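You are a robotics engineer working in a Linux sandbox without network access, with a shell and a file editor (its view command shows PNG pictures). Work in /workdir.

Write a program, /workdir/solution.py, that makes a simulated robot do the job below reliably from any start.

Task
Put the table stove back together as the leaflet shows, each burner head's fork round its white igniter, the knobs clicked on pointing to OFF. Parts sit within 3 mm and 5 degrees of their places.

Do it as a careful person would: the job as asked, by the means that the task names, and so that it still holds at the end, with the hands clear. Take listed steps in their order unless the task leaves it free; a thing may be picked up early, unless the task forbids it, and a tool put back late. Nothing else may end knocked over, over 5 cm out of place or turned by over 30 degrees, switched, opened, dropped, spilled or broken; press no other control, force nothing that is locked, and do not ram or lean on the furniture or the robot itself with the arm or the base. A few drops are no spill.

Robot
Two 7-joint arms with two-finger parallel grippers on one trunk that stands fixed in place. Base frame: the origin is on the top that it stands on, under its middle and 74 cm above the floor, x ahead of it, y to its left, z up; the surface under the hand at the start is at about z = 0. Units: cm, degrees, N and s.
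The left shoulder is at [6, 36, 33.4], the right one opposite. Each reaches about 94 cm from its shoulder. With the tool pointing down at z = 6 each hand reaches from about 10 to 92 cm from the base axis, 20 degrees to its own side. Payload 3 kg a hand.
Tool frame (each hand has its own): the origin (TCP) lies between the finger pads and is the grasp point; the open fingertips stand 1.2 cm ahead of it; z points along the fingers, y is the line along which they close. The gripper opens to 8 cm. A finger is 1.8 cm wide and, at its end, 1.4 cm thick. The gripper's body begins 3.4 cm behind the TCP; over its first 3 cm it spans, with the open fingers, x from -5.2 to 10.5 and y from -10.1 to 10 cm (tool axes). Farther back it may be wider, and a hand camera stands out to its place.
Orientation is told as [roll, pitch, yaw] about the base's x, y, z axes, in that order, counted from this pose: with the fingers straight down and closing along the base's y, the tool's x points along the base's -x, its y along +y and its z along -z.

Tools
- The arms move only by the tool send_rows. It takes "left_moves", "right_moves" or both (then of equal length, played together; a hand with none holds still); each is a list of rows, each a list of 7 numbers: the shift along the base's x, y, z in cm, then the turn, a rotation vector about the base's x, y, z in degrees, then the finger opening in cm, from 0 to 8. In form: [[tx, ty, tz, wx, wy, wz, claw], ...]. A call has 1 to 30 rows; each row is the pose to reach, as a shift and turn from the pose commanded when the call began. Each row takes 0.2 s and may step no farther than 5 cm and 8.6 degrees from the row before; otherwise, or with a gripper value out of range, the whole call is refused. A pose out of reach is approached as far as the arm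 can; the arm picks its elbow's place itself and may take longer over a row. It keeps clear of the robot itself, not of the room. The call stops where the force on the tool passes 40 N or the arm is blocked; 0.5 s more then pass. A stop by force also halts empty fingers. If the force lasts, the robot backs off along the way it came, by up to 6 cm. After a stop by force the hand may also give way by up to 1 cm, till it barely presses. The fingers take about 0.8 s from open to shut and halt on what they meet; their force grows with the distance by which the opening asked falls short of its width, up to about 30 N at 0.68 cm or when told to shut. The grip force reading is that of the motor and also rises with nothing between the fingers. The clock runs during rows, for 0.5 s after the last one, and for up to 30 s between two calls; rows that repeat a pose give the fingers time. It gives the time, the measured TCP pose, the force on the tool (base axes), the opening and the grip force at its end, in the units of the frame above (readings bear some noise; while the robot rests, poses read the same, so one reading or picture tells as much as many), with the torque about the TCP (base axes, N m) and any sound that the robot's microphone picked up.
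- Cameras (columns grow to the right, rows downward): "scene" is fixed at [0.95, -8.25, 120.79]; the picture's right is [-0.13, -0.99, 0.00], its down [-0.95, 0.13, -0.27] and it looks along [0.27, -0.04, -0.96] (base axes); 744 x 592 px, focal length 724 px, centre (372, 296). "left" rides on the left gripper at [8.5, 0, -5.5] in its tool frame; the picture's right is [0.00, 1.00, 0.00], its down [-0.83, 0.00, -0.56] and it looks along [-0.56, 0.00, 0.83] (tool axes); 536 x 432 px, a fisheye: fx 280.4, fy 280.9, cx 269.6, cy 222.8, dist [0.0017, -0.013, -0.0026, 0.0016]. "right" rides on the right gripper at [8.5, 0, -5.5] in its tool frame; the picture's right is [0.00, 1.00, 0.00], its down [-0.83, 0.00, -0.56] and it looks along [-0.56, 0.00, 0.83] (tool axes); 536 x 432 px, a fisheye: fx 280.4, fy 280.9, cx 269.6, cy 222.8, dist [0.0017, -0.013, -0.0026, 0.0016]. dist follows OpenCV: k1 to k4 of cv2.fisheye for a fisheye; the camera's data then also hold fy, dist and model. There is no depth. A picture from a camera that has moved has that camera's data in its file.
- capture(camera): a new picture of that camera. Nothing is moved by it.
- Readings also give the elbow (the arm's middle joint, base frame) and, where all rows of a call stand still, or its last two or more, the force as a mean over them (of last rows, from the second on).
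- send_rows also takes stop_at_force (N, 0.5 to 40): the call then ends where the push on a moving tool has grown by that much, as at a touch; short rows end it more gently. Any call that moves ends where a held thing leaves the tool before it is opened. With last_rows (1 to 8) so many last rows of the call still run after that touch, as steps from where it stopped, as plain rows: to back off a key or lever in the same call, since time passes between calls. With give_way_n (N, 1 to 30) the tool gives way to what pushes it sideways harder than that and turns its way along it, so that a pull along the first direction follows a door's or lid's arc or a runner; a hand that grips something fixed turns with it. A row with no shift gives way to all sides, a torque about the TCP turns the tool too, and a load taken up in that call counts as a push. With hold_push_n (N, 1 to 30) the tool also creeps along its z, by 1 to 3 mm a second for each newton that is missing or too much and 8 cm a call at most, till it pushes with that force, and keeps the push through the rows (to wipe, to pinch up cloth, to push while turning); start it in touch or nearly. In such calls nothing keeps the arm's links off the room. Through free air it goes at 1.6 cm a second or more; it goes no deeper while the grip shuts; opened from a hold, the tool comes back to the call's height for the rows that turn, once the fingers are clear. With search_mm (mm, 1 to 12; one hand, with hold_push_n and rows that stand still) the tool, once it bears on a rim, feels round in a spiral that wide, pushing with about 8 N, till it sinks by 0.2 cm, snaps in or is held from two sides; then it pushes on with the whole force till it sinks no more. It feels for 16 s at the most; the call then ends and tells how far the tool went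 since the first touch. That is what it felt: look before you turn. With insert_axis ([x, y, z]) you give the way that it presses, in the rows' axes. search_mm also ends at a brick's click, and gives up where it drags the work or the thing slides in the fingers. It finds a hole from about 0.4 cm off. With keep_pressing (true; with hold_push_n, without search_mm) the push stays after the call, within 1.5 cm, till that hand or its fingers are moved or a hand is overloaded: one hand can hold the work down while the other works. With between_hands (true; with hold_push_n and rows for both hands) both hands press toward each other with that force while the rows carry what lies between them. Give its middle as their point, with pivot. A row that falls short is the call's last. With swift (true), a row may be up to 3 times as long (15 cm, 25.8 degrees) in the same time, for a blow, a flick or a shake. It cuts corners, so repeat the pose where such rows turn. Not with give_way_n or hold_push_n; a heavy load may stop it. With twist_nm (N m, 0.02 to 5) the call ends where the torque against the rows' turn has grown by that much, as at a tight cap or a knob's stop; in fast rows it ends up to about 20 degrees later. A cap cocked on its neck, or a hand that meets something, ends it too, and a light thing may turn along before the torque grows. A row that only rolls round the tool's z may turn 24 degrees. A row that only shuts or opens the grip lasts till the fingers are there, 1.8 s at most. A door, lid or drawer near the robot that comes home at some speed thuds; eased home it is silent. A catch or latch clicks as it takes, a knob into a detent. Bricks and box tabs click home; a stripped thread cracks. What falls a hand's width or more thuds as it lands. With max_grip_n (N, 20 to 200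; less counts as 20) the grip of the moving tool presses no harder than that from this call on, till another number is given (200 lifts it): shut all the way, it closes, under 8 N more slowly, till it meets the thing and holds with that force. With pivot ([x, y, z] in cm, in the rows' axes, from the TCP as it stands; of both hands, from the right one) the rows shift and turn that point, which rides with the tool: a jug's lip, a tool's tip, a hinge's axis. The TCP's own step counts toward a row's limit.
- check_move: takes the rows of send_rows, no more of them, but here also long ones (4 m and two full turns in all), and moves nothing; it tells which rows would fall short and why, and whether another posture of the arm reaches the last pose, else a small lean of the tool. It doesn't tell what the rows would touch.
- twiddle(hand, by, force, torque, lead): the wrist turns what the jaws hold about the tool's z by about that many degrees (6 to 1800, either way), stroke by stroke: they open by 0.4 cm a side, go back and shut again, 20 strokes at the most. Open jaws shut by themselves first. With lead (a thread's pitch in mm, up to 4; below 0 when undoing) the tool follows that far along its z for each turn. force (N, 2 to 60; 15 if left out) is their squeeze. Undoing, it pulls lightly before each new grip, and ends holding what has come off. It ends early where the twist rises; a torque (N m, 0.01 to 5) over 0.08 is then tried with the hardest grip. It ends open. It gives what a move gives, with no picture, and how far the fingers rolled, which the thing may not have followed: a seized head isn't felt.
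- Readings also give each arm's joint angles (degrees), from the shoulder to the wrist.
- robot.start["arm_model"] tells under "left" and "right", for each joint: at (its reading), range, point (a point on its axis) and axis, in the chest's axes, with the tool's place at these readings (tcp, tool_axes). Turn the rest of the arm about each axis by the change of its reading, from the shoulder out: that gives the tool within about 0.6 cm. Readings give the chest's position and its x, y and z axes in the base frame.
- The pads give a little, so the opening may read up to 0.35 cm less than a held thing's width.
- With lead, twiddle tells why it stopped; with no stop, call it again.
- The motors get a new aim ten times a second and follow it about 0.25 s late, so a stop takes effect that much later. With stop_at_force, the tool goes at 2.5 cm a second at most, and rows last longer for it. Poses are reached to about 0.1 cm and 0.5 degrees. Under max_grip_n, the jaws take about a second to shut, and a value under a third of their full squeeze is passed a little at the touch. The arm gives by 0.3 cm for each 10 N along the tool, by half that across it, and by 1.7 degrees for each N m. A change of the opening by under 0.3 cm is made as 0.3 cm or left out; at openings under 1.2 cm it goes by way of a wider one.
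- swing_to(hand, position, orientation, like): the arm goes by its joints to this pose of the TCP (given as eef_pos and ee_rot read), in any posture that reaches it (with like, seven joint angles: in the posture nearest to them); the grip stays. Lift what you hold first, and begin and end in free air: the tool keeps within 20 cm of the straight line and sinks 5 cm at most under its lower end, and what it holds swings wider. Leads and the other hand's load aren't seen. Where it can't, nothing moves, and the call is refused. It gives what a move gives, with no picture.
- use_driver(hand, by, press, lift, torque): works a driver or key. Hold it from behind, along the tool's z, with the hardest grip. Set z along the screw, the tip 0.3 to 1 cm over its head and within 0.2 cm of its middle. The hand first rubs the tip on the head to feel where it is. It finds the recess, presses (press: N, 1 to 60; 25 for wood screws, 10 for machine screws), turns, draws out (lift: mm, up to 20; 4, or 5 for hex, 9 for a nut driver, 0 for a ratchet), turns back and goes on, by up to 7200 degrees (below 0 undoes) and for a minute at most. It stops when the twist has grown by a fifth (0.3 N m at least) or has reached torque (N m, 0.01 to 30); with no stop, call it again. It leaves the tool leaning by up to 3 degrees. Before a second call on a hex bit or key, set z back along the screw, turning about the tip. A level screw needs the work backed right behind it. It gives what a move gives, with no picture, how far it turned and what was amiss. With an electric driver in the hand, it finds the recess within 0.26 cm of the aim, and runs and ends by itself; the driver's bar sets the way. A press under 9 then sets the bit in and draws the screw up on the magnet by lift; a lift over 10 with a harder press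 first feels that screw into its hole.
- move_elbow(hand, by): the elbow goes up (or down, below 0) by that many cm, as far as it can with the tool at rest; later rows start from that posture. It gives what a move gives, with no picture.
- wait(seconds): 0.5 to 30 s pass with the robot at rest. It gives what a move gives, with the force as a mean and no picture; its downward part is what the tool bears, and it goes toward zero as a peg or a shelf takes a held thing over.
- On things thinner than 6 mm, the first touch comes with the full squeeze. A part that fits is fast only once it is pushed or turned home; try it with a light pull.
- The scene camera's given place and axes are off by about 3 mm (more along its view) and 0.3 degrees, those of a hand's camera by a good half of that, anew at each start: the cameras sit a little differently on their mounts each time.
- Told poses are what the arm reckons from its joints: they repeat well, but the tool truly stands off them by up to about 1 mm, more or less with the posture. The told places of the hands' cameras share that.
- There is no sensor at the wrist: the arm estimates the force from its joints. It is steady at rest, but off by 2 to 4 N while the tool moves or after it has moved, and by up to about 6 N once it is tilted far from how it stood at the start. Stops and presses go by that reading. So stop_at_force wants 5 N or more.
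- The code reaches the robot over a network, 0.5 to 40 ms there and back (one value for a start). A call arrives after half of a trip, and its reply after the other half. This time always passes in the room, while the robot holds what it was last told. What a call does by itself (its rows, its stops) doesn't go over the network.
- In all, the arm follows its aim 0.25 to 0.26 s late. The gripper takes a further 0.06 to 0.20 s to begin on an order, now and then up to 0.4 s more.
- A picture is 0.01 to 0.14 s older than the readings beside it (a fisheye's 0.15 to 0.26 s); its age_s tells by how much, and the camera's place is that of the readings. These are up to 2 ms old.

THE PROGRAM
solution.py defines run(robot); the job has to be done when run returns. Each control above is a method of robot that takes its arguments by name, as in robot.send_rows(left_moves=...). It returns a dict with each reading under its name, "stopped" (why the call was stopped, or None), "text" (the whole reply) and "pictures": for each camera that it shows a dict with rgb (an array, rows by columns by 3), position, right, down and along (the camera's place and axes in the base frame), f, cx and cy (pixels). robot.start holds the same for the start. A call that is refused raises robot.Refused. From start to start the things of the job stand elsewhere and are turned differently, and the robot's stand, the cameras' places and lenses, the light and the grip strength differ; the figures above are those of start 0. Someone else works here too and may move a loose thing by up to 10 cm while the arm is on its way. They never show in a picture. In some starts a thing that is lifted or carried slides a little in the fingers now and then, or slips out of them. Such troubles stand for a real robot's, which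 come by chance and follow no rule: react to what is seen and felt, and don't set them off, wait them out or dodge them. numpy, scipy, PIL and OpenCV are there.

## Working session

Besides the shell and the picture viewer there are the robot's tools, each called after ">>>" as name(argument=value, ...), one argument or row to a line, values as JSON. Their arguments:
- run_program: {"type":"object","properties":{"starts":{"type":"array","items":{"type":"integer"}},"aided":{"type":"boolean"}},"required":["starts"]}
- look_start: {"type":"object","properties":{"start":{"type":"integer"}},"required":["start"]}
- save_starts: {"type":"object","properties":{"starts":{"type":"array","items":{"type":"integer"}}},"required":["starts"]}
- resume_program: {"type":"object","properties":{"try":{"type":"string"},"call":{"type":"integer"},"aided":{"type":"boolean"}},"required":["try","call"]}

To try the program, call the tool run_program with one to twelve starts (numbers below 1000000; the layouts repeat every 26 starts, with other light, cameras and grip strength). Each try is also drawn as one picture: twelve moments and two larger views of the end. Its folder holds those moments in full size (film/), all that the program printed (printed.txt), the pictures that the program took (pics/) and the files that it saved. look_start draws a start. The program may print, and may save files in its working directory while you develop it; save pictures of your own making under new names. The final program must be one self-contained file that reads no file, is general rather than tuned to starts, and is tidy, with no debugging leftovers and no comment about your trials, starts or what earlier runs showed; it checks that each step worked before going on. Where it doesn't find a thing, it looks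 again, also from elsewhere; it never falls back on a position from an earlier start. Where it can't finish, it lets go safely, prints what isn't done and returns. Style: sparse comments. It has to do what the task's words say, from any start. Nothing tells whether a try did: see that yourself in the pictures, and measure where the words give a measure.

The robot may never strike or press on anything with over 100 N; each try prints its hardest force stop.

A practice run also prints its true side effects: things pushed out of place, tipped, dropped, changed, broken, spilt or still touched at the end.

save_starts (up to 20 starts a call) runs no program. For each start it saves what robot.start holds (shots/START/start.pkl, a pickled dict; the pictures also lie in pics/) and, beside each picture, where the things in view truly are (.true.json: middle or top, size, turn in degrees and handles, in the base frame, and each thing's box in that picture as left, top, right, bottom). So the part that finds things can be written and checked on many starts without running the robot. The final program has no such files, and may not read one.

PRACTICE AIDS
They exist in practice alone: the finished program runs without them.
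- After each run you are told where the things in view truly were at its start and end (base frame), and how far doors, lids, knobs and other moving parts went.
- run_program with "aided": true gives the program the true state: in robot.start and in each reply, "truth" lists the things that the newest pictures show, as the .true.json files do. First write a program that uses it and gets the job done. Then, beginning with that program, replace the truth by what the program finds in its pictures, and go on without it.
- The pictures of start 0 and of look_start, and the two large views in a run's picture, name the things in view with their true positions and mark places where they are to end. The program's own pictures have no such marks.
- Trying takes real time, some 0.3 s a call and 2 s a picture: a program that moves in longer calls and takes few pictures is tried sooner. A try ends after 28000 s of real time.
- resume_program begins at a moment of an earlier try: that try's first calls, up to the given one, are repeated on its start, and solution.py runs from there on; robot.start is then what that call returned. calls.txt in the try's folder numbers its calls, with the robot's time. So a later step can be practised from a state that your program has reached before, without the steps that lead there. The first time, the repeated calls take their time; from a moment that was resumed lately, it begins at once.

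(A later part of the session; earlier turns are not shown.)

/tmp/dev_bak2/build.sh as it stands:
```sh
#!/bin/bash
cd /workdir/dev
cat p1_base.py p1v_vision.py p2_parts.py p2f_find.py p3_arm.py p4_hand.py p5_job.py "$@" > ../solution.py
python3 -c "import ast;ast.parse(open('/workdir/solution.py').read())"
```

```bash
cd /workdir/dev && ls -la && cat build.sh && wc -l p*.py && cat p1_base.py p1v_vision.py
```

```text
total 196
drwxr-xr-x 2 agent agent  4096 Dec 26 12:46 .
drwxr-xr-x 7 agent agent  4096 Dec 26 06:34 ..
-rw-r--r-- 1 agent agent  5399 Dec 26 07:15 aid.py
-rwxr-xr-x 1 agent agent   219 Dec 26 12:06 build.sh
-rw-r--r-- 1 agent agent  2988 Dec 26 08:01 bundle.pkl
-rw-r--r-- 1 agent agent  3880 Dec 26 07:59 bundle.py
-rw-r--r-- 1 agent agent  2919 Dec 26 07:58 bundle_old.pkl
-rw-r--r-- 1 agent agent  2700 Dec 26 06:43 cam.py
-rw-r--r-- 1 agent agent  5182 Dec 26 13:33 dbg.py
-rw-r--r-- 1 agent agent   346 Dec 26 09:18 ed.py
-rw-r--r-- 1 agent agent  1000 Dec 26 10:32 exp.py
-rw-r--r-- 1 agent agent  2180 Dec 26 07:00 fake.py
-rw-r--r-- 1 agent agent  3156 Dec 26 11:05 inj1.py
-rw-r--r-- 1 agent agent  1822 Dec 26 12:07 inj2.py
-rw-r--r-- 1 agent agent  2472 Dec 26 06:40 kin0.py
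-rw-r--r-- 1 agent agent   125 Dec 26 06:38 layouts.py
-rw-r--r-- 1 agent agent  2065 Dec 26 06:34 lib0.py
-rw-r--r-- 1 agent agent   279 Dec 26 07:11 logs.py
-rw-r--r-- 1 agent agent  2205 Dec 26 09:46 model.py
-rw-r--r-- 1 agent agent   636 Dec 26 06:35 mont.py
-rw-r--r-- 1 agent agent  2214 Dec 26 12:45 p1_base.py
-rw-r--r-- 1 agent agent 15538 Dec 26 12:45 p1v_vision.py
-rw-r--r-- 1 agent agent  6452 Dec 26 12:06 p2_parts.py
-rw-r--r-- 1 agent agent  2436 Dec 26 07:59 p2_shapes.py
-rw-r--r-- 1 agent agent  7796 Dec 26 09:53 p2f_find.py
-rw-r--r-- 1 agent agent  5614 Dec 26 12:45 p2g_fallen.py
-rw-r--r-- 1 agent agent 13716 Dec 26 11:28 p3_arm.py
-rw-r--r-- 1 agent agent  3260 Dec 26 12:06 p4_hand.py
-rw-r--r-- 1 agent agent 23379 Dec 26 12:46 p5_job.py
-rw-r--r-- 1 agent agent   895 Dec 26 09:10 stats.py
-rw-r--r-- 1 agent agent   482 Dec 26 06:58 surv.py
-rw-r--r-- 1 agent agent   237 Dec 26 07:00 tfake.py
-rw-r--r-- 1 agent agent  2058 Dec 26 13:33 vis.py
#!/bin/bash
cd /workdir/dev
cat p1_base.py p1v_vision.py p2_parts.py p2f_find.py p2g_fallen.py p3_arm.py p4_hand.py p5_job.py "$@" > ../solution.py
python3 -c "import ast;ast.parse(open('/workdir/solution.py').read())"
  102 p1_base.py
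  313 p1v_vision.py
  117 p2_parts.py
   31 p2_shapes.py
  147 p2f_find.py
   88 p2g_fallen.py
  249 p3_arm.py
   77 p4_hand.py
  481 p5_job.py
 1605 total
"""Put the table stove together in the leaflet's order. Units: cm, degrees, N."""
from functools import cache
from itertools import product

import cv2
import numpy as np
from scipy.optimize import linear_sum_assignment
from scipy.spatial.transform import Rotation

DOWN = np.diag([-1.0, 1.0, -1.0, 1.0])
OVER = np.diag([1.0, -1.0, -1.0, 1.0])
UP = np.array([0.0, 0.0, 1.0])
TIP = 1.2


class Trouble(Exception):
    """A step did not work out."""


class Refusal(Trouble):
    """The robot would not make a move."""


# ---------------------------------------------------------------- geometry

def about(axis, angle):
    c, s = np.cos(np.radians(angle)), np.sin(np.radians(angle))
    i, j = (axis + 1) % 3, (axis + 2) % 3
    m = np.zeros(np.shape(c) + (3, 3))
    m[..., axis, axis], m[..., i, i], m[..., j, j], m[..., j, i], m[..., i, j] = 1, c, c, s, -s
    return m


def frame(place=(0, 0, 0), turn=None):
    t = np.eye(4)
    t[:3, 3] = place
    if turn is not None:
        t[:3, :3] = turn
    return t


def flat(x, y, z=0.0, yaw=0.0):
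    return frame((x, y, z), about(2, yaw))


def hand_pose(x, y, z, yaw=0.0, lean=0.0):
    return frame((x, y, z), about(2, yaw) @ about(1, -lean)) @ DOWN


def raised(t, height):
    return flat(0, 0, height) @ t


def apply(t, points):
    return np.asarray(points, float) @ t[:3, :3].T + t[:3, 3]


def inverse(t):
    return frame(-t[:3, 3] @ t[:3, :3], t[:3, :3].T)


def nudge(v):
    return frame(v[:3], Rotation.from_rotvec(v[3:6], degrees=True).as_matrix())


def turn_vector(m):
    return Rotation.from_matrix(m[:3, :3]).as_rotvec(degrees=True)


def yaw_of(t):
    return np.degrees(np.arctan2(t[1, 0], t[0, 0]))


def tilt_of(t):
    return np.degrees(np.arccos(min(1.0, t[2, 2])))


def wrap(angle, period=360):
    return (angle + period / 2) % period - period / 2


def norm(v):
    return np.linalg.norm(v, axis=-1)


def unit(v):
    return v / (norm(v)[..., None] + 1e-12)


def dot(a, b):
    return (a * b).sum(-1)


def apart(a, b):
    return norm(a[:2, 3] - b[:2, 3])


def circle(radius, z, count):
    a = np.arange(count) * 2 * np.pi / count
    return np.stack([radius * np.cos(a), radius * np.sin(a), np.full(count, float(z))], 1)


# ---------------------------------------------------------------- shapes and their edges in pictures

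def density(sight):
    """Edge points to the centimetre."""
    return np.clip(80 / norm(sight), 2.8, 8)


class Ring:
    """An upright tube. Without wall thickness it is just a bore."""

    def __init__(self, inner, outer, bottom, top, bevel=0.0, x=0.0, y=0.0):
        self.inner, self.outer, self.bottom, self.top, self.bevel = inner, outer, bottom, top, bevel
        self.middle = np.array([x, y, 0.0])

    def edges(self, eye):
        """Rows of point, the two faces' normals, bevel."""
        rows, dense = [], density(eye - self.middle - self.top * UP)
        for radius, out in ((self.inner, -1), (self.outer, 1)):
            if radius <= (self.inner if out > 0 else 0):
                continue
            radial = circle(1, 0, 10 + int(6.3 * radius * dense))
            for z, up in ((self.top, 1), (self.bottom, -1)):
                rows.append(np.column_stack([self.middle + radius * radial + z * UP, out * radial, 0 * radial + up * UP,
                                             np.full(len(radial), self.bevel * (out > 0 and up > 0))]))
        away = (eye - self.middle) * (1, 1, 0)
        if self.inner < self.outer < norm(away):
            for side in (1, -1):
                turn = side * np.degrees(np.arccos(self.outer / norm(away)))
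                at, front, back = (about(2, turn + side * a) @ unit(away) for a in (0, -45, 45))
                for z in np.linspace(self.bottom, self.top - self.bevel, 3 + int((self.top - self.bottom) * dense))[1:-1]:
                    rows.append([*(self.middle + self.outer * at + z * UP), *front, *back, 0])
        return np.vstack(rows)

    def hides(self, points, rays, margin):
        if self.inner >= self.outer:
            return np.zeros(len(points), bool)
        p, d = (points - self.middle)[:, :2], rays[:, :2]
        ends = (np.array([[self.bottom - margin], [self.top + margin]]) - points[:, 2]) / (rays[:, 2] + 1e-9)
        a, b = np.maximum(ends.min(0), 0), np.minimum(ends.max(0), 1)
        near, first, last = (norm(p + t[:, None] * d) for t in (np.clip(-dot(p, d) / (dot(d, d) + 1e-9), a, b), a, b))
        return (a < b) & (near < self.outer + margin) & (np.maximum(first, last) > self.inner - margin)


class Box:
    def __init__(self, xs, ys, zs, bevel=0.0, yaw=0.0):
        self.bounds, self.bevel, self.turn = np.sort([xs, ys, zs]).T, bevel, about(2, yaw)

    def edges(self, eye):
        rows, dense = [], density(eye - self.turn @ self.bounds.mean(0))
        for i, a, b in product(range(3), (0, 1), (0, 1)):
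            j, k = (i + 1) % 3, (i + 2) % 3
            low, high = self.bounds[:, i] + (self.bevel, -self.bevel)
            along = np.linspace(low, high, 2 + min(int((high - low) * dense), 70))[1:-1]
            row = np.zeros((len(along), 10))
            row[:, i], row[:, j], row[:, k] = along, self.bounds[a, j], self.bounds[b, k]
            row[:, 3 + j], row[:, 6 + k] = 2 * a - 1, 2 * b - 1
            row[:, 9] = self.bevel * (row[:, 5] + row[:, 8] >= 0)
            rows.append(row)
        rows = np.vstack(rows)
        return np.column_stack([(rows[:, :9].reshape(-1, 3, 3) @ self.turn.T).reshape(-1, 9), rows[:, 9]])

    def hides(self, points, rays, margin):
        ends = (self.bounds + [[-margin], [margin]] - (points @ self.turn)[:, None]) / (rays @ self.turn + 1e-9)[:, None]
        return np.maximum(ends.min(1).max(1), 0) < np.minimum(ends.max(1).min(1), 1)


def corners(shape, far=30):
    return np.vstack([solid.edges(far * UP) for solid in shape])[:, :3]


def blocked(points, ends, things, margin):
    """Which of the lines from the points to their ends pass through one of the things (shape and pose)."""
    hit = np.zeros(len(points), bool)
    for shape, pose in things:
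        start, end = apply(inverse(pose), points), apply(inverse(pose), ends)
        for solid in shape:
            hit |= solid.hides(start, end - start, margin)
    return hit


def outline(shape, eye, only=None):
    """Points of a shape's edges as they show from the eye, their directions and how much they count."""
    rows = np.vstack([solid.edges(eye) for solid in only or shape])
    corner, one, two, bevel = rows[:, :3], rows[:, 3:6], rows[:, 6:9], rows[:, 9:]
    along, ray = np.cross(one, two), unit(eye - corner)
    facing = (dot(one, ray) > 0.02).astype(int) + (dot(two, ray) > 0.02)
    grazing = unit(np.cross(along, ray))
    grazing *= np.sign(dot(grazing, one + two))[:, None]
    normal = np.where(facing[:, None] == 1, grazing, unit((one + two) * (1 + UP * (bevel > 0.3))))
    points = corner + bevel * (normal - one - two)
    weight = np.choose(facing, (0.0, 1.0, 0.4)) * (abs(dot(along, ray)) < 0.97)
    lifted = corner + 0.02 * normal
    for solid in shape:
        weight[solid.hides(lifted, eye - lifted, -0.015)] = 0
    return points, along, weight


def gripper_shape(gap):
    half = gap / 2
    return [Box((-2.6, 2.6), (-10.3, 10.3), (-12, -3.3))] + [
        Box((-x, x), (side * (half + a), side * (half + b)), zs) for side in (1, -1)
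        for x, a, b, zs in ((0.88, -0.05, 1.4, (-0.8, 1.2)), (0.75, 0.8, 2, (-1.7, -0.3)), (0.9, 1.3, 2.8, (-3.4, -1.4)))]


@cache
def finger_points(opening):
    """The edges of the open fingers, with some play."""
    return corners(gripper_shape(opening - 0.5)[1:] + gripper_shape(opening + 0.2)[1:], 8)


def edge_tensor(image):
    gx, gy = (cv2.Sobel(image, -1, *d, scale=1 / 8) for d in ((1, 0), (0, 1)))
    return np.dstack([dot(gx, gx), dot(gx, gy), dot(gy, gy)])


def edge_field(tensor, blur, faint):
    """The edge at each pixel as a vector: twice its normal's angle, and its certainty."""
    xx, xy, yy = np.moveaxis(cv2.GaussianBlur(tensor, (0, 0), blur), -1, 0)
    return np.dstack([xx - yy, 2 * xy]) / (xx + yy + faint ** 2)[..., None]


def doubled(normal):
    return np.stack([normal[..., 0] ** 2 - normal[..., 1] ** 2, 2 * normal[..., 0] * normal[..., 1]], -1)


def camera_pose(picture):
    axes = np.column_stack([picture[k] for k in ("right", "down", "along")])
    return frame(picture["position"], Rotation.from_matrix(axes).as_matrix())


class View:
    """A picture from a hand's camera."""

    def __init__(self, picture, hand):
        self.hand, self.tool = hand, hand.pose
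        self.centre, self.focal = np.array([picture["cx"], picture["cy"]]), np.array([picture["f"], picture["fy"]])
        self.bend = np.append(picture["dist"][::-1], 1)
        self.screens = [(gripper_shape(hand.gap), self.tool)]
        self.image = cv2.GaussianBlur(np.asarray(picture["rgb"], np.float32) / 255, (0, 0), 0.7)
        self.tensor = edge_tensor(self.image)
        self.grain = np.sqrt(np.median(self.tensor[60:280, 100:-100, ::2].sum(-1)))
        self.faint = 1.5 * self.grain + 0.002
        self.fields, self.fresh = {}, np.ones(self.image.shape[:2], np.uint8)

    @property
    def camera(self):
        return self.tool @ self.hand.mount

    def pixels(self, seen):
        """Where points, given in the camera's frame, lie in the picture."""
        r = norm(seen[..., :2]) + 1e-9
        angle = np.arctan2(r, seen[..., 2])
        return self.centre + self.focal * seen[..., :2] * (angle * np.polyval(self.bend, angle ** 2) / r)[..., None]

    def project(self, points):
        return self.pixels(apply(inverse(self.camera), points))

    def inside(self, pixels):
        size = np.array(self.image.shape[1::-1])
        return ((pixels > 4) & (pixels < size - 5)).all(-1) & (norm(pixels - self.centre) < 0.52 * size[0])

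    def scale(self, point):
        """Pixels to the centimetre at a point."""
        return self.focal[0] / norm(point - self.camera[:3, 3])

    def sees(self, points, screens=()):
        hidden = blocked(points, self.camera[:3, 3], self.screens + list(screens), 0.08)
        pixels = self.project(points)
        inside = self.inside(pixels)
        x, y = (pixels * inside[:, None]).round().astype(int).T
        return inside & ~hidden & (self.fresh[y, x] > 0)

    def wipe(self, things):
        """Leave the edges of known things (shape and pose) out from now on."""
        points = [apply(pose, Trace(self, shape, pose).points) for shape, pose in things]
        for x, y in self.project(np.vstack(points + [np.zeros((0, 3))])):
            cv2.circle(self.fresh, (round(x), round(y)), 3, 0, -1)
        self.tensor, self.fields = self.tensor * self.fresh[..., None], {}
        return self

    def field(self, blur):
        if blur not in self.fields:
            self.fields[blur] = edge_field(self.tensor, blur, self.faint)
        return self.fields[blur]


def sample(image, pixels):
    where = pixels.reshape(-1, pixels.shape[-2], 2).astype(np.float32)
    return cv2.remap(image, where, None, cv2.INTER_LINEAR).reshape(pixels.shape[:-1] + image.shape[2:])


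class Trace:
    """The edges of a shape that a view should show, with the shape near the given pose."""

    def __init__(self, view, shape, pose, screens=(), most=900, only=None):
        points, along, weight = outline(shape, apply(inverse(pose), view.camera[:3, 3]), only)
        whole = weight.sum()
        keep = np.flatnonzero((weight > 0) & view.sees(apply(pose, points), screens))
        self.share = weight[keep].sum() / (whole + 1e-9)
        keep = keep[np.linspace(0, len(keep) - 1, min(most, len(keep))).astype(int)]
        self.view, self.points, self.along, self.weight = view, points[keep], along[keep], weight[keep]

    def lines(self, relative):
        """Pixels and normals of the edges, for poses of the shape in the camera's frame."""
        turn, place = np.swapaxes(relative[..., :3, :3], -1, -2), relative[..., None, :3, 3]
        pixels = self.view.pixels(self.points @ turn + place)
        ahead = unit(self.view.pixels((self.points + 0.01 * self.along) @ turn + place) - pixels)
        return pixels, ahead[..., ::-1] * (1, -1)

    def scores(self, poses, blur=0.8):
        """How well the picture's edges agree with each pose, from 0 to 1."""
        if len(self.points) < 8:
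            return np.zeros(poses.shape[:-2])
        pixels, normal = self.lines(inverse(self.view.camera) @ poses)
        return dot(sample(self.view.field(blur), pixels), doubled(normal)) @ self.weight / self.weight.sum()

    def snap(self, relative, reach):
        """Tie each point to the likeliest edge within reach pixels."""
        pixels, self.normal = self.lines(relative)
        self.found, self.trust = pixels, np.zeros(len(pixels))
        if len(pixels):
            steps = np.arange(-reach - 1, reach + 1.1, 0.5)
            line = pixels[:, None] + steps[:, None] * self.normal[:, None]
            side = (self.normal[:, ::-1] * (1.2, -1.2))[:, None]
            colour = sum(sample(self.view.image, line + k * side) for k in (-1, 0, 1)) / 3
            slope = norm(colour[:, 2:] - colour[:, :-2])
            before, at, after, steps = slope[:, :-2], slope[:, 1:-1], slope[:, 2:], steps[2:-2]
            trust = ((at >= before) & (at > after)) * at ** 2 / (at ** 2 + self.view.faint ** 2)
            best = np.arange(len(at)), (trust * at ** 0.3 * np.exp(-(steps / reach) ** 2)).argmax(1)
            fine = 0.25 * (before - after)[best] / np.minimum((before - 2 * at + after)[best], -1e-9)
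            self.found = pixels + (steps[best[1]] + fine.clip(-0.25, 0.25))[:, None] * self.normal
            self.trust = trust[best] * self.weight

    def misses(self, relative):
        return dot(self.view.pixels(apply(relative, self.points)) - self.found, self.normal)


def adjust(traces, relatives, spread, start, reaches, snap=True):
    """Fit the numbers v, from which relatives(v) makes each trace's pose in its camera's frame, to the edges."""
    spread, v = np.asarray(spread, float), np.array(start, float)
    free = np.flatnonzero(spread)

    def misses(v):
        return np.concatenate([trace.misses(relative) for trace, relative in zip(traces, relatives(v))])

    for reach in reaches:
        for trace, relative in zip(traces, relatives(v)):
            if snap:
                trace.snap(relative, reach)
        trust, miss = np.concatenate([trace.trust for trace in traces]), misses(v)
        slope = np.column_stack([(misses(v + 1e-3 * np.eye(len(v))[i]) - miss) / 1e-3 for i in free])
        step, prior = np.zeros(len(free)), spread[free] ** -2
        for _ in range(6):
            weighted = slope.T * trust / (1 + ((miss + slope @ step) / (0.3 * reach)) ** 2) * 0.3
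            step = -np.linalg.solve(weighted @ slope + np.diag(prior), weighted @ miss + prior * v[free])
        v[free] += step
    return v


def refine(views, shape, pose, spread, screens=(), start=np.zeros(6), reaches=(3, 2, 1.5, 1.5), tail=np.eye(4)):
    """Fit a shape that lies at pose @ tail; spread tells how far the pose may be off. Gives its place and score."""
    traces = [Trace(view, shape, pose @ nudge(start) @ tail, screens) for view in views]
    v = adjust(traces, lambda v: [inverse(view.camera) @ pose @ nudge(v) @ tail for view in views],
               spread, start, reaches)
    pose = pose @ nudge(v) @ tail
    counts = [trace.weight.sum() + 1e-9 for trace in traces]
    return pose, np.average([trace.scores(pose) for trace in traces], weights=counts)


def grid(*axes):
    """All combinations of steps; each axis is (how far either way, step)."""
    steps = [np.arange(-int(far / step), int(far / step) + 1) * step for far, step in axes]
    return np.stack(np.meshgrid(*steps, indexing="ij"), -1).reshape(-1, len(axes))


def nudges(v):
    poses = np.tile(np.eye(4), (len(v), 1, 1))
    poses[:, :3, 3], poses[:, :3, :3] = v[:, :3], Rotation.from_rotvec(v[:, 3:], degrees=True).as_matrix()
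    return poses


def search(view, shape, pose, far, screens=()):
    """The shift of a shape, within far, at which its edges show best."""
    trace = Trace(view, shape, pose, screens, 150)
    v = np.pad(grid(*[(far, 1.2 / view.scale(pose[:3, 3]))] * 2), ((0, 0), (0, 4)))
    return v[(trace.scores(pose @ nudges(v)) - 0.05 * (norm(v) / far) ** 2).argmax()]


def hunt(views, shape, pose, spread, screens=(), tail=np.eye(4)):
    """Like refine, but from the best of many guesses."""
    chance, spread, fits = np.random.default_rng(0), np.array(spread, float), []
    guesses = chance.normal(size=(2500, 6)) * spread * chance.uniform(0, 2, (2500, 1))
    traces = [Trace(view, shape, pose @ tail, screens, 100) for view in views]
    fine = max(view.scale((pose @ tail)[:3, 3]) for view in views) / 20

    def ranked(v, traces, blur):
        scores = sum(trace.scores(pose @ nudges(v) @ tail, blur) for trace in traces) / len(traces)
        return v[np.argsort(0.02 * norm(v / (spread + 1e-9)) - scores)]

    guesses, starts = ranked(guesses, traces, 3 if fine > 0.8 else 2), [np.zeros(6)]
    while len(guesses) and len(starts) < 6:
        starts.append(guesses[0])
        guesses = guesses[norm((guesses - guesses[0]) / (spread + 1e-9)) > 1]
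    for v in starts:
        if v.any():
            traces = [Trace(view, shape, pose @ nudge(v) @ tail, screens, 100) for view in views]
            for blur, part in ((2, 0.3), (2, 0.15), (1.3, 0.08)):
                v = ranked(v + chance.normal(size=(250, 6)) * spread * part * chance.random((250, 1)), traces, blur)[0]
        found, score = refine(views, shape, pose, spread, screens, v, tail=tail)
        fits.append((score - 0.02 * norm(v / (spread + 1e-9)) - 0.04 * v.any(), found, score))
    return max(fits, key=lambda fit: fit[0])[1:]
```

```bash
cd /workdir/dev && cat p2_parts.py p2f_find.py p2g_fallen.py
```

```text
# ---------------------------------------------------------------- the stove and its parts
# A part's frame has its origin under its middle and x towards its igniter hole, fork or pointer.
# The stove's frame has its origin on the table, x towards its back.

STOVE_X, STOVE_Y, TOP = 11.0, 19.0, 6.0
BURNERS = {"large": (2.7, 6.55, 9.7), "small": (2.0, 5.25, -10.3)}
JET_X, SPINDLE_X, SPINDLE_Y = 2.0, -8.0, 3.6
BODY = [Box((-STOVE_X, STOVE_X), (-STOVE_Y, STOVE_Y), (0.8, TOP), 0.6)]
JETS = [Ring(0, 0.7, TOP, TOP + 1.7, 0, JET_X, y) for head, pan, y in BURNERS.values()]
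IGNITERS = [Ring(0, 0.26, TOP, TOP + 1.45, 0, JET_X + head + 0.8, y) for head, pan, y in BURNERS.values()]
SPINDLES = [Ring(0, 0.3, TOP, TOP + 1.33, 0.3, SPINDLE_X, y) for y in (SPINDLE_Y, -SPINDLE_Y)]
STOVE = BODY + JETS + IGNITERS
SHEET, SHEET_LEAN = [Box((0, 0.05), (-21, 21), (0.3, 29.7))], frame(turn=about(1, 27))
ALL_ROUND = range(0, 360, 15)
DETOUR = 30


class Grip:
    """A way to take a part: the hand is turned by angle, its fingertips meet at site, width apart.
    With a drawback of DETOUR it only serves to bring the part to where it can be taken better."""

    def __init__(self, angle, site, width, drawback=0.0, base=np.eye(4)):
        self.angle, self.site, self.width, self.drawback, self.base = angle, site, width, drawback, base
        self.opening = min(8.0, max(2.4, width + 1.5))

    def tool(self, lean):
        x, y, z = self.site
        c, s = np.cos(np.radians(lean)), np.sin(np.radians(lean))
        return self.base @ flat(0, 0, 0, self.angle) @ hand_pose(x - 0.8 * s, y, z + 0.9 * abs(s) + TIP * c, 0, lean)


class Part:
    """body is what is round about a part, key what shows how it is turned; it is alike again after period degrees.
    fell tells where it was last dropped, if it was."""

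    def __init__(self, name, kind, seat, grips, body, key=(), period=0):
        self.name, self.kind, self.seat, self.grips = name, kind, seat, grips
        self.body, self.key, self.shape, self.period = body, list(key), body + list(key), period
        self.corners = corners(self.shape)
        self.radius, self.height = norm(self.corners[:, :2]).max(), self.corners[:, 2].max()
        self.rim = max(body, key=lambda ring: ring.outer)
        self.middle = flat(0, 0, (self.rim.bottom + self.rim.top) / 2)
        self.pose, self.fitted, self.fell = None, False, None

    def lose(self, pose):
        self.pose, self.fell = None, (pose @ self.middle)[:2, 3]

    def bottom(self, pose):
        return apply(pose, self.corners)[:, 2].min()

    def post(self):
        """An upright cylinder round the part: x, y, radius, top."""
        points, middle = apply(self.pose, self.corners), (self.pose @ self.middle)[:2, 3]
        return (*middle, norm(points[:, :2] - middle).max(), points[:, 2].max())

    def balls(self, pose):
        ring = np.vstack([circle(self.radius - 0.9, 0.8, int(self.radius * 3)), [(0, 0, 0.8)]])
        return np.column_stack([apply(pose, ring), np.full(len(ring), 1.1)])

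    def righting_grips(self):
        """Grips across a small part that lies on its side or upside down."""
        if tilt_of(self.pose) < 25 or self.rim.outer > 3.5:
            return []
        (x, y, z), axis = (self.pose @ self.middle)[:3, 3], self.pose[:3, 2]
        level = flat(x, y, max(self.bottom(self.pose), z - 1), np.degrees(np.arctan2(axis[1], axis[0])))
        return [Grip(angle, (0, 0, 0.12), 2 * self.rim.outer, DETOUR, inverse(self.pose) @ level) for angle in ALL_ROUND
                if abs(about(2, angle)[:, 1] @ level[:3, :3].T @ axis) < 0.2]


def across(radius, z, drawback=0):
    return [Grip(angle, (0, 0, z), 2 * radius, drawback) for angle in ALL_ROUND]


def low_or_high(radius):
    return across(radius, 0.12) + across(radius, 0.6, 8)


def burner_parts(size):
    head, pan, y = BURNERS[size]

    def part(title, kind, z, *more):
        return Part(f"{size} {title}", kind, flat(JET_X, y, TOP + z), *more)

    # A finger right beside the igniter hole would hide it from the camera.
    rim = [Grip(a, (0, s * (pan - 0.13), 0.36), 0.26, max(0, 3 - abs(wrap(a + 50 * s)) / 25))
           for a in ALL_ROUND for s in (1, -1)]
    dish = [Ring(pan - 0.26, pan, 0, 1.4), Ring(0.82, pan - 0.26, 0, 0.3)]
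    forked = [Grip(a + b, (0, 0, 0.12), 2 * head, (180 - a) / 90) for a in (180, 0) for b in range(-30, 31, 15)]
    forked += [Grip(s * 90, (0, -s * 0.65, 0.12), 2 * head + 1.3, 3 if pan - head > 3.5 else DETOUR) for s in (1, -1)]
    forked += across(head - 0.87, 1.35, DETOUR)
    fork = [Box((head - 0.2, head + 1.27), (s * 0.45, s * 0.8), (0, 0.88)) for s in (1, -1)]
    by_prong = [Grip(a, (s * (head + 1.7), 0, 3.4), 0.56, s + 1) for a in range(45, 360, 90) for s in (-1, 1)]
    prongs = [Box((inner, pan + 1.03), (-0.28, 0.28), zs, yaw=yaw) for yaw in range(45, 360, 90)
              for inner, zs in ((pan + 0.45, (0.78, 4.15)), (head + 0.35, (4.15, 5.2)))]
    return [
        part("drip pan", "pan", 0, rim, dish, [Ring(0.43, 0.43, 0, 0.3, x=head + 0.8)], 360),
        part("burner head", "head", 0.3, forked,
             [Ring(0.78, head - 0.03, 0, 1.27), Ring(0.78, head - 0.87, 1.27, 1.8)], fork, 360),
        part("flame crown", "crown", 1.6, low_or_high(head + 0.1), [Ring(head - 0.7, head + 0.07, 0, 1.2, 0.03)]),
        part("burner cap", "cap", 2.2, low_or_high(head + 0.2),
             [Ring(0, head + 0.19, 0.6, 1.4, 0.33), Ring(0, head - 0.9, 0, 0.6)]),
        part("pan support", "support", 0, by_prong, [Ring(pan + 0.25, pan + 0.92, 0, 0.78)], prongs, 90)]


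def stove_parts():
    """The parts in the leaflet's order."""
    parts = [part for pair in zip(burner_parts("large"), burner_parts("small")) for part in pair]
    parts.append(Part("coffee pot ring", "ring", raised(parts[-1].seat, 4.5), low_or_high(2.8),
                      [Ring(1.77, 2.2, 0, 1.2), Ring(2.1, 2.78, 0.72, 1.14)]))
    by_fin = [Grip(a, (0, 0, z), 1.0, 4 * (z - 1.52)) for a in (0, 180) for z in (1.52, 2.0)]
    by_fin += [Grip(a, (x, 0, 1.9), 1.0, DETOUR) for a in (0, 180) for x in (-1.2, 1.2)]
    by_skirt = across(1.8, 0.2, DETOUR) + across(1.8, 0.75, DETOUR + 2)
    fin = [Box((-1.72, 1.72), (-0.51, 0.51), (1.33, 2.8), 0.28), Box((0.1, 1.5), (-0.14, 0.14), (2.8, 2.82))]
    return parts + [Part("gas knob", "knob", flat(SPINDLE_X, y, TOP + 0.1), by_fin + by_skirt,
                         [Ring(0, 1.77, 0, 1.33, 0.06)], fin, 360) for y in (SPINDLE_Y, -SPINDLE_Y)]


# ---------------------------------------------------------------- finding things

def sweep(views, shape, pose, steps, blur, tail=np.eye(4), screens=()):
    """The best of the poses that steps along x, y and about z lead to, and its score."""
    poses = pose @ nudges(np.insert(steps, [2, 2, 2], 0, axis=1))
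    scores, weights = 0, 1e-9
    for view in views:
        trace = Trace(view, shape, pose @ tail, screens, 120)
        scores = scores + trace.share * np.concatenate(
            [trace.scores(poses[i:i + 4000] @ tail, blur) for i in range(0, len(poses), 4000)])
        weights += trace.share
    return poses[scores.argmax()], scores.max() / weights


def find_stove(views, near, far, screens=()):
    pose, _ = sweep(views, BODY, near, grid((far[0], 1), (far[1], 1), (far[2], 4)), 3.5)
    pose, _ = sweep(views, BODY + JETS, pose, grid((1.6, 0.2), (1.6, 0.2), (4, 1)), 1.3, screens=screens)
    return refine(views, BODY + JETS, pose, (1, 1, 0, 0, 0, 2), screens)


def find_leaflet(views, stove):
    """The middle of the leaflet's lower edge, x towards the back; unseen, it may be right behind the stove."""
    near = flat(*apply(stove, (STOVE_X + 6, 0, 0)))
    pose, score = sweep(views, SHEET, near, grid((5.5, 0.5), (9, 0.5), (8, 2)), 2, SHEET_LEAN, [(BODY, stove)])
    return pose if score > 0.3 else stove @ flat(STOVE_X + 2, 0)


def find_wall(views, within):
    """Where the table ends at the right, beyond y = within."""
    line = [Box((12, 66), (-1, 0), (-1, 0))]
    ys = np.arange(within, within - 45, -0.25)
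    poses = nudges(np.outer(ys, np.eye(6)[1]))
    scores = np.mean([Trace(view, line, poses[60]).scores(poses, 1.3) for view in views], 0)
    return ys[np.argmax(scores > 0.8 * scores.max())] if scores.max() > 0.2 else within - 3


def round_spots(view, parts, z, screens):
    """Places where circles of the parts' sizes show, for parts that stand at height z."""
    step, eye = 0.15, view.camera[:3, 3]
    span = np.arange(-0.9 * (eye[2] - z) - 8, 0.9 * (eye[2] - z) + 8, step)
    points = np.stack(np.broadcast_arrays(eye[0] + span, eye[1] + span[:, None], z + 1.1), -1)
    pixels = view.project(points)
    faint = 1.5 * view.faint * step * view.focal[0] / (eye[2] - z)
    field = edge_field(edge_tensor(sample(view.image, pixels)), 1, faint) * view.inside(pixels)[..., None]
    spots = []
    for part in parts:
        radius = max(ring.outer for ring in part.body) / step - 0.6
        offsets = np.stack(np.meshgrid(*[np.arange(-int(radius) - 3, int(radius) + 4)] * 2), -1)
        band = np.exp(-(norm(offsets) - radius) ** 2)
        kernel = doubled(unit(offsets)) * (band / band.sum())[..., None]
        score = sum(cv2.filter2D(field[..., i], -1, kernel[..., i]) for i in (0, 1))
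        peaks = (score > 0.3) & (score == cv2.dilate(score, np.ones((11, 11))))
        seen = view.sees(points[peaks], screens)
        spots += [(s, part, flat(x, y, z)) for s, (x, y, _) in zip(score[peaks][seen], points[peaks][seen])]
    return spots


def colour(view, pose, points):
    return np.median(sample(view.image, view.project(apply(pose, points))), 0)


def turn_to_fit(view, part, pose, screens, far=180):
    """The pose turned about its own z, by far degrees at most, so that the part's key shows best."""
    far = min(far, part.period / 2)
    yaws, scores = np.arange(-far, far, 1.5), []
    for group in np.array_split(yaws, len(yaws) // 31 + 1):
        trace = Trace(view, part.shape, pose @ flat(0, 0, 0, group.mean()), screens, 150, part.key)
        scores.append(trace.scores(pose @ nudges(np.outer(group, np.eye(6)[5]))) * trace.share ** 0.25)
    return pose @ flat(0, 0, 0, yaws[(np.concatenate(scores) - 0.02 * abs(yaws) / far).argmax()])


def settle(view, part, pose, spread, screens=(), tail=np.eye(4)):
    """Fit a part that may be shifted and tilted any way from pose @ tail. Gives its pose and score."""
    pose, score = hunt([view], part.shape, pose, spread, screens, tail)
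    if part.period == 360:
        pose = turn_to_fit(view, part, pose, screens, 15)
        pose, score = refine([view], part.shape, pose, (0.05, 0.05, 0.05, 1, 1, 2), screens, reaches=(2, 1.5))
    return pose, score


def match(view, part, pose, far, screens):
    """Fit a part that stands within far of a pose, however it is turned. Gives its pose and score."""
    pose = pose @ nudge(search(view, part.body, pose, far, screens))
    if part.key:
        pose = turn_to_fit(view, part, pose, screens)
    spread = (0.3, 0.3, 0, 0, 0, 5 * bool(part.key))
    pose, score = refine([view], part.shape, pose, spread, screens, reaches=(2, 1.5))
    if part.kind == "knob":
        stripe = np.linspace((0.5, 0, 2.82), (1.3, 0, 2.82), 5)
        if colour(view, pose, stripe)[0] < colour(view, pose, stripe * (-1, 1, 1))[0]:
            pose, score = refine([view], part.shape, pose @ flat(0, 0, 0, 180), spread, screens, reaches=(2, 1.5))
    return pose, score


def colour_suits(view, part, pose):
    """From 0.5 to 1: only the crowns are of brass."""
    _, green, blue = colour(view, pose, circle(part.body[0].outer - 0.45, part.body[0].top, 24))
    brass = np.clip(((green - blue) / (green + 0.03) - 0.2) / 0.2, 0, 1)
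    return 1 - 0.5 * abs(brass - (part.kind == "crown"))


def find_parts(views, parts, screens):
    """Pose and score of each part that the views show on the table."""
    groups = []
    for _, part, pose in sorted((s for v in views for s in round_spots(v, parts, 0, screens)), key=lambda s: -s[0]):
        group = next((g for g in groups if apart(next(iter(g.values())), pose) < 2), None)
        if group is None:
            groups.append({part: pose})
        else:
            group.setdefault(part, pose)
    groups = groups[:len(parts) + 14]
    scores = np.zeros((len(parts), len(groups)))
    for (i, part), (j, group) in product(enumerate(parts), enumerate(groups)):
        if part in group:
            pose = group[part]
            worth = np.array([v.scale(pose[:3, 3]) * Trace(v, part.body, pose, screens).share ** 2 for v in views])
            best = [k for k in np.argsort(-worth)[:2] if worth[k] > 2]
            fits = [match(views[k], part, pose, 0.6 + 0.15 * part.radius, screens) for k in best]
            if fits:
                marks = [score * colour_suits(views[k], part, pose) for k, (pose, score) in zip(best, fits)]
                group[part], scores[i, j] = fits[0][0], np.average(marks, weights=worth[best] ** 2)
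                scores[i, j] += 0.3 * (part.pose is not None and apart(part.pose, group[part]) < 1)
    pairs = zip(*linear_sum_assignment(np.maximum(scores, 0.42), maximize=True))
    return {parts[i]: (groups[j][parts[i]], scores[i, j]) for i, j in pairs if scores[i, j] > 0.42}


def align_camera(hand, views, stove):
    """Fit how a hand's camera sits on its mount, from views of the stove. Gives the stove's pose and score."""
    def relatives(v):
        return [inverse(view.camera @ nudge(v)) @ stove @ nudge(v[6:]) @ nudge(v[12 + 6 * i:])
                for i, view in enumerate(views)]

    traces, scores = [], []
    for view in views:
        pose, score = refine([view], STOVE, stove, (0.5, 0.5, 0.3, 0.4, 0.4, 1), start=search(view, STOVE, stove, 1.5),
                             reaches=(6, 4, 3, 2, 1.5))
        traces.append(Trace(view, STOVE, pose))
        traces[-1].snap(inverse(view.camera) @ pose, 2)
        scores.append(score)
    spread = [0.3] * 3 + [0.15] * 3 + [0.5, 0.5, 0.02, 0.03, 0.03, 1] + [0.03, 0.03, 0.01, 0.04, 0.04, 0.04] * len(views)
    v = adjust(traces, relatives, spread, np.zeros(len(spread)), (30,), snap=False)
    v = adjust(traces, relatives, spread, v, (2, 1.5, 1.5))
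    if min(scores) > 0.5:
        hand.mount = hand.mount @ nudge(v)
    return stove @ flat(*v[6:8], 0, v[11]), min(scores)


# ---------------------------------------------------------------- finding a part that has fallen

def ground(points, stove):
    """The height of the table or the stove under points."""
    return TOP * (abs(apply(inverse(stove), points)[:, :2]) < (STOVE_X, STOVE_Y)).all(1)


def rim_scores(views, rim, middles, axes, blur):
    """How well the outline of a rim shows, for each of its middles and axes."""
    middles, axes, (c, s, _) = middles[:, None], axes[:, None], circle(1, 0, 20).T[..., None]
    one = unit(np.cross(axes, (0.8, 0.6, 0.01)))
    out, along = c * one + s * np.cross(axes, one), c * np.cross(axes, one) - s * one
    scores, counts = 0, 0
    for view in views:
        sight = view.camera[:3, 3] - middles
        side = np.sign(dot(out, sight) * dot(axes, sight))[..., None] * (rim.bottom - rim.top) / 2
        points = middles + rim.outer * out + side * axes
        pixels = view.project(points)
        ahead, seen = unit(view.project(points + 0.01 * along) - pixels), view.inside(pixels)
        edges = sample(view.field(blur), pixels) * seen[..., None]
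        scores = scores - dot(edges, doubled(ahead)).mean(-1) - norm(edges.mean(1)) ** 2
        counts = counts + seen.mean(-1)
    return scores / np.maximum(counts, min(2, len(views)))


def rim_poses(views, part, near, far, stove, leaflet):
    """The likeliest places and axes of the rim of a part that lies, tilted any way, some far from a place."""
    chance, count, rim = np.random.default_rng(0), 200000, part.rim
    axes = unit(UP + chance.normal(size=(count, 3)) * chance.choice((0, 0.3, 5), (count, 1)))
    middles = np.append(near, 0) + chance.normal(size=(count, 3)) * far * chance.uniform(0.3, 1.3, (count, 1))
    middles[:, 2] = ground(middles, stove) + rim.outer * norm(axes[:, :2]) + 0.6 * abs(axes[:, 2])
    middles[:, 2] += chance.uniform(0, 5, count) * chance.choice((0, 0, 0.3, 1), count)
    for blur, step in ((4, 0.5), (3, 0.3), (2.5, 0.2), (2, 0.12), (1.3, 0)):
        scores = np.concatenate([rim_scores(views, rim, middles[i:i + 4000], axes[i:i + 4000], blur)
                                 for i in range(0, len(axes), 4000)])
        x, y, z = apply(inverse(leaflet), middles).T
        z = z - ground(middles, stove)
        scores *= (z > 0) & (z < rim.outer + 6) & ((x < 0) | (abs(y) > 22))
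        order = np.argsort(-scores)
        cells = np.column_stack([middles / 1.5, 2 * axes * np.sign(axes[:, 2:])])[order].round()
        best = order[np.sort(np.unique(cells, axis=0, return_index=True)[1])[:300]]
        steps = chance.normal(size=(2, 300, 60, 3)) * step * np.linspace(0, 1.5, 60)[:, None]
        middles = (middles[best, None] + steps[0]).reshape(-1, 3)
        axes = unit(axes[best, None] + steps[1] / rim.outer).reshape(-1, 3)
    poses = []
    for middle, axis, score in zip(middles[::60], axes[::60], scores[best]):
        if score > max(0.3, 0.7 * scores.max()) and all(norm(middle - p[:3, 3]) > 1.5 + rim.outer / 2 for p in poses):
            poses.append(frame(middle, Rotation.align_vectors(axis * np.sign(axis[2]), UP)[0].as_matrix()))
    return poses[:3]


def slotted(views, part, pose):
    """Whether a crown's slots show in the face that the pose takes for its top."""
    ring = apply(pose, circle(part.rim.outer - 0.2, part.rim.top, 240))
    red = np.array([sample(view.image, view.project(ring))[:, 0] for view in views])
    waves = abs(np.fft.rfft(red / (red.mean(1, keepdims=True) + 0.01))).mean(0) / 120
    return waves[16:27].max() > 0.085


def unravel(views, part, rim, stove):
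    """Pose and score of a part whose rim lies about as given, either way up."""
    chance, tail, screens, fits = np.random.default_rng(0), inverse(part.middle), [(BODY, stove)], []
    shifts = np.pad(chance.normal(size=(120, 3)) * (0.35 + 0.03 * part.radius), ((0, 0), (0, 3)))
    for flip in [np.eye(4)] + [OVER] * (part.kind != "pan"):
        guesses = []
        for i in range(500 if part.kind == "knob" else 300 if part.key else 60):
            tip = max(6, (0, 50, 110, 170)[i % 4] / part.radius)
            tipped = rim @ nudge(chance.normal(size=6) * (0, 0, 0, tip, tip, 0))
            pose = (tipped if i % 5 else frame(rim[:3, 3])) @ flip @ flat(0, 0, 0, chance.uniform(0, 360))
            poses = pose @ nudges(shifts)
            scores = sum(Trace(view, part.shape, pose @ tail, screens, 70).scores(poses @ tail, 2) for view in views)
            guesses.append((scores.max(), poses[scores.argmax()] @ tail))
        for _, pose in sorted(guesses, key=lambda guess: -guess[0])[:len(guesses) // 80 + 3]:
            for spread in ((0.3, 0.3, 0.3, 6, 6, 8), (0.12, 0.12, 0.12, 3, 3, 4)):
                pose, score = hunt(views, part.shape, pose @ part.middle, spread, screens, tail)
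            edges = sum(Trace(view, part.shape, pose, screens).weight.sum() for view in views)
            points = apply(pose, part.corners)
            sunk = np.percentile(ground(points, stove) - points[:, 2], 97) > 0.25
            fits.append(((score - 0.25 - 0.15 * sunk) * edges, pose, score))
    _, pose, score = max(fits, key=lambda fit: fit[0])
    if part.kind == "crown":
        up, down = sorted((pose, pose @ part.middle @ OVER @ tail), key=tilt_of)
        pose = up if slotted(views, part, up) else down
    if tilt_of(pose) < 3:
        (x, y, z), floor = pose[:3, 3], ground(pose[None, :3, 3], stove)[0]
        pose = flat(x, y, floor if abs(z - floor) < 0.25 else z, yaw_of(pose))
    shown = sum(Trace(view, part.shape, pose, screens).share for view in views)
    return pose, score * colour_suits(views[0], part, pose) * min(1, shown)
```

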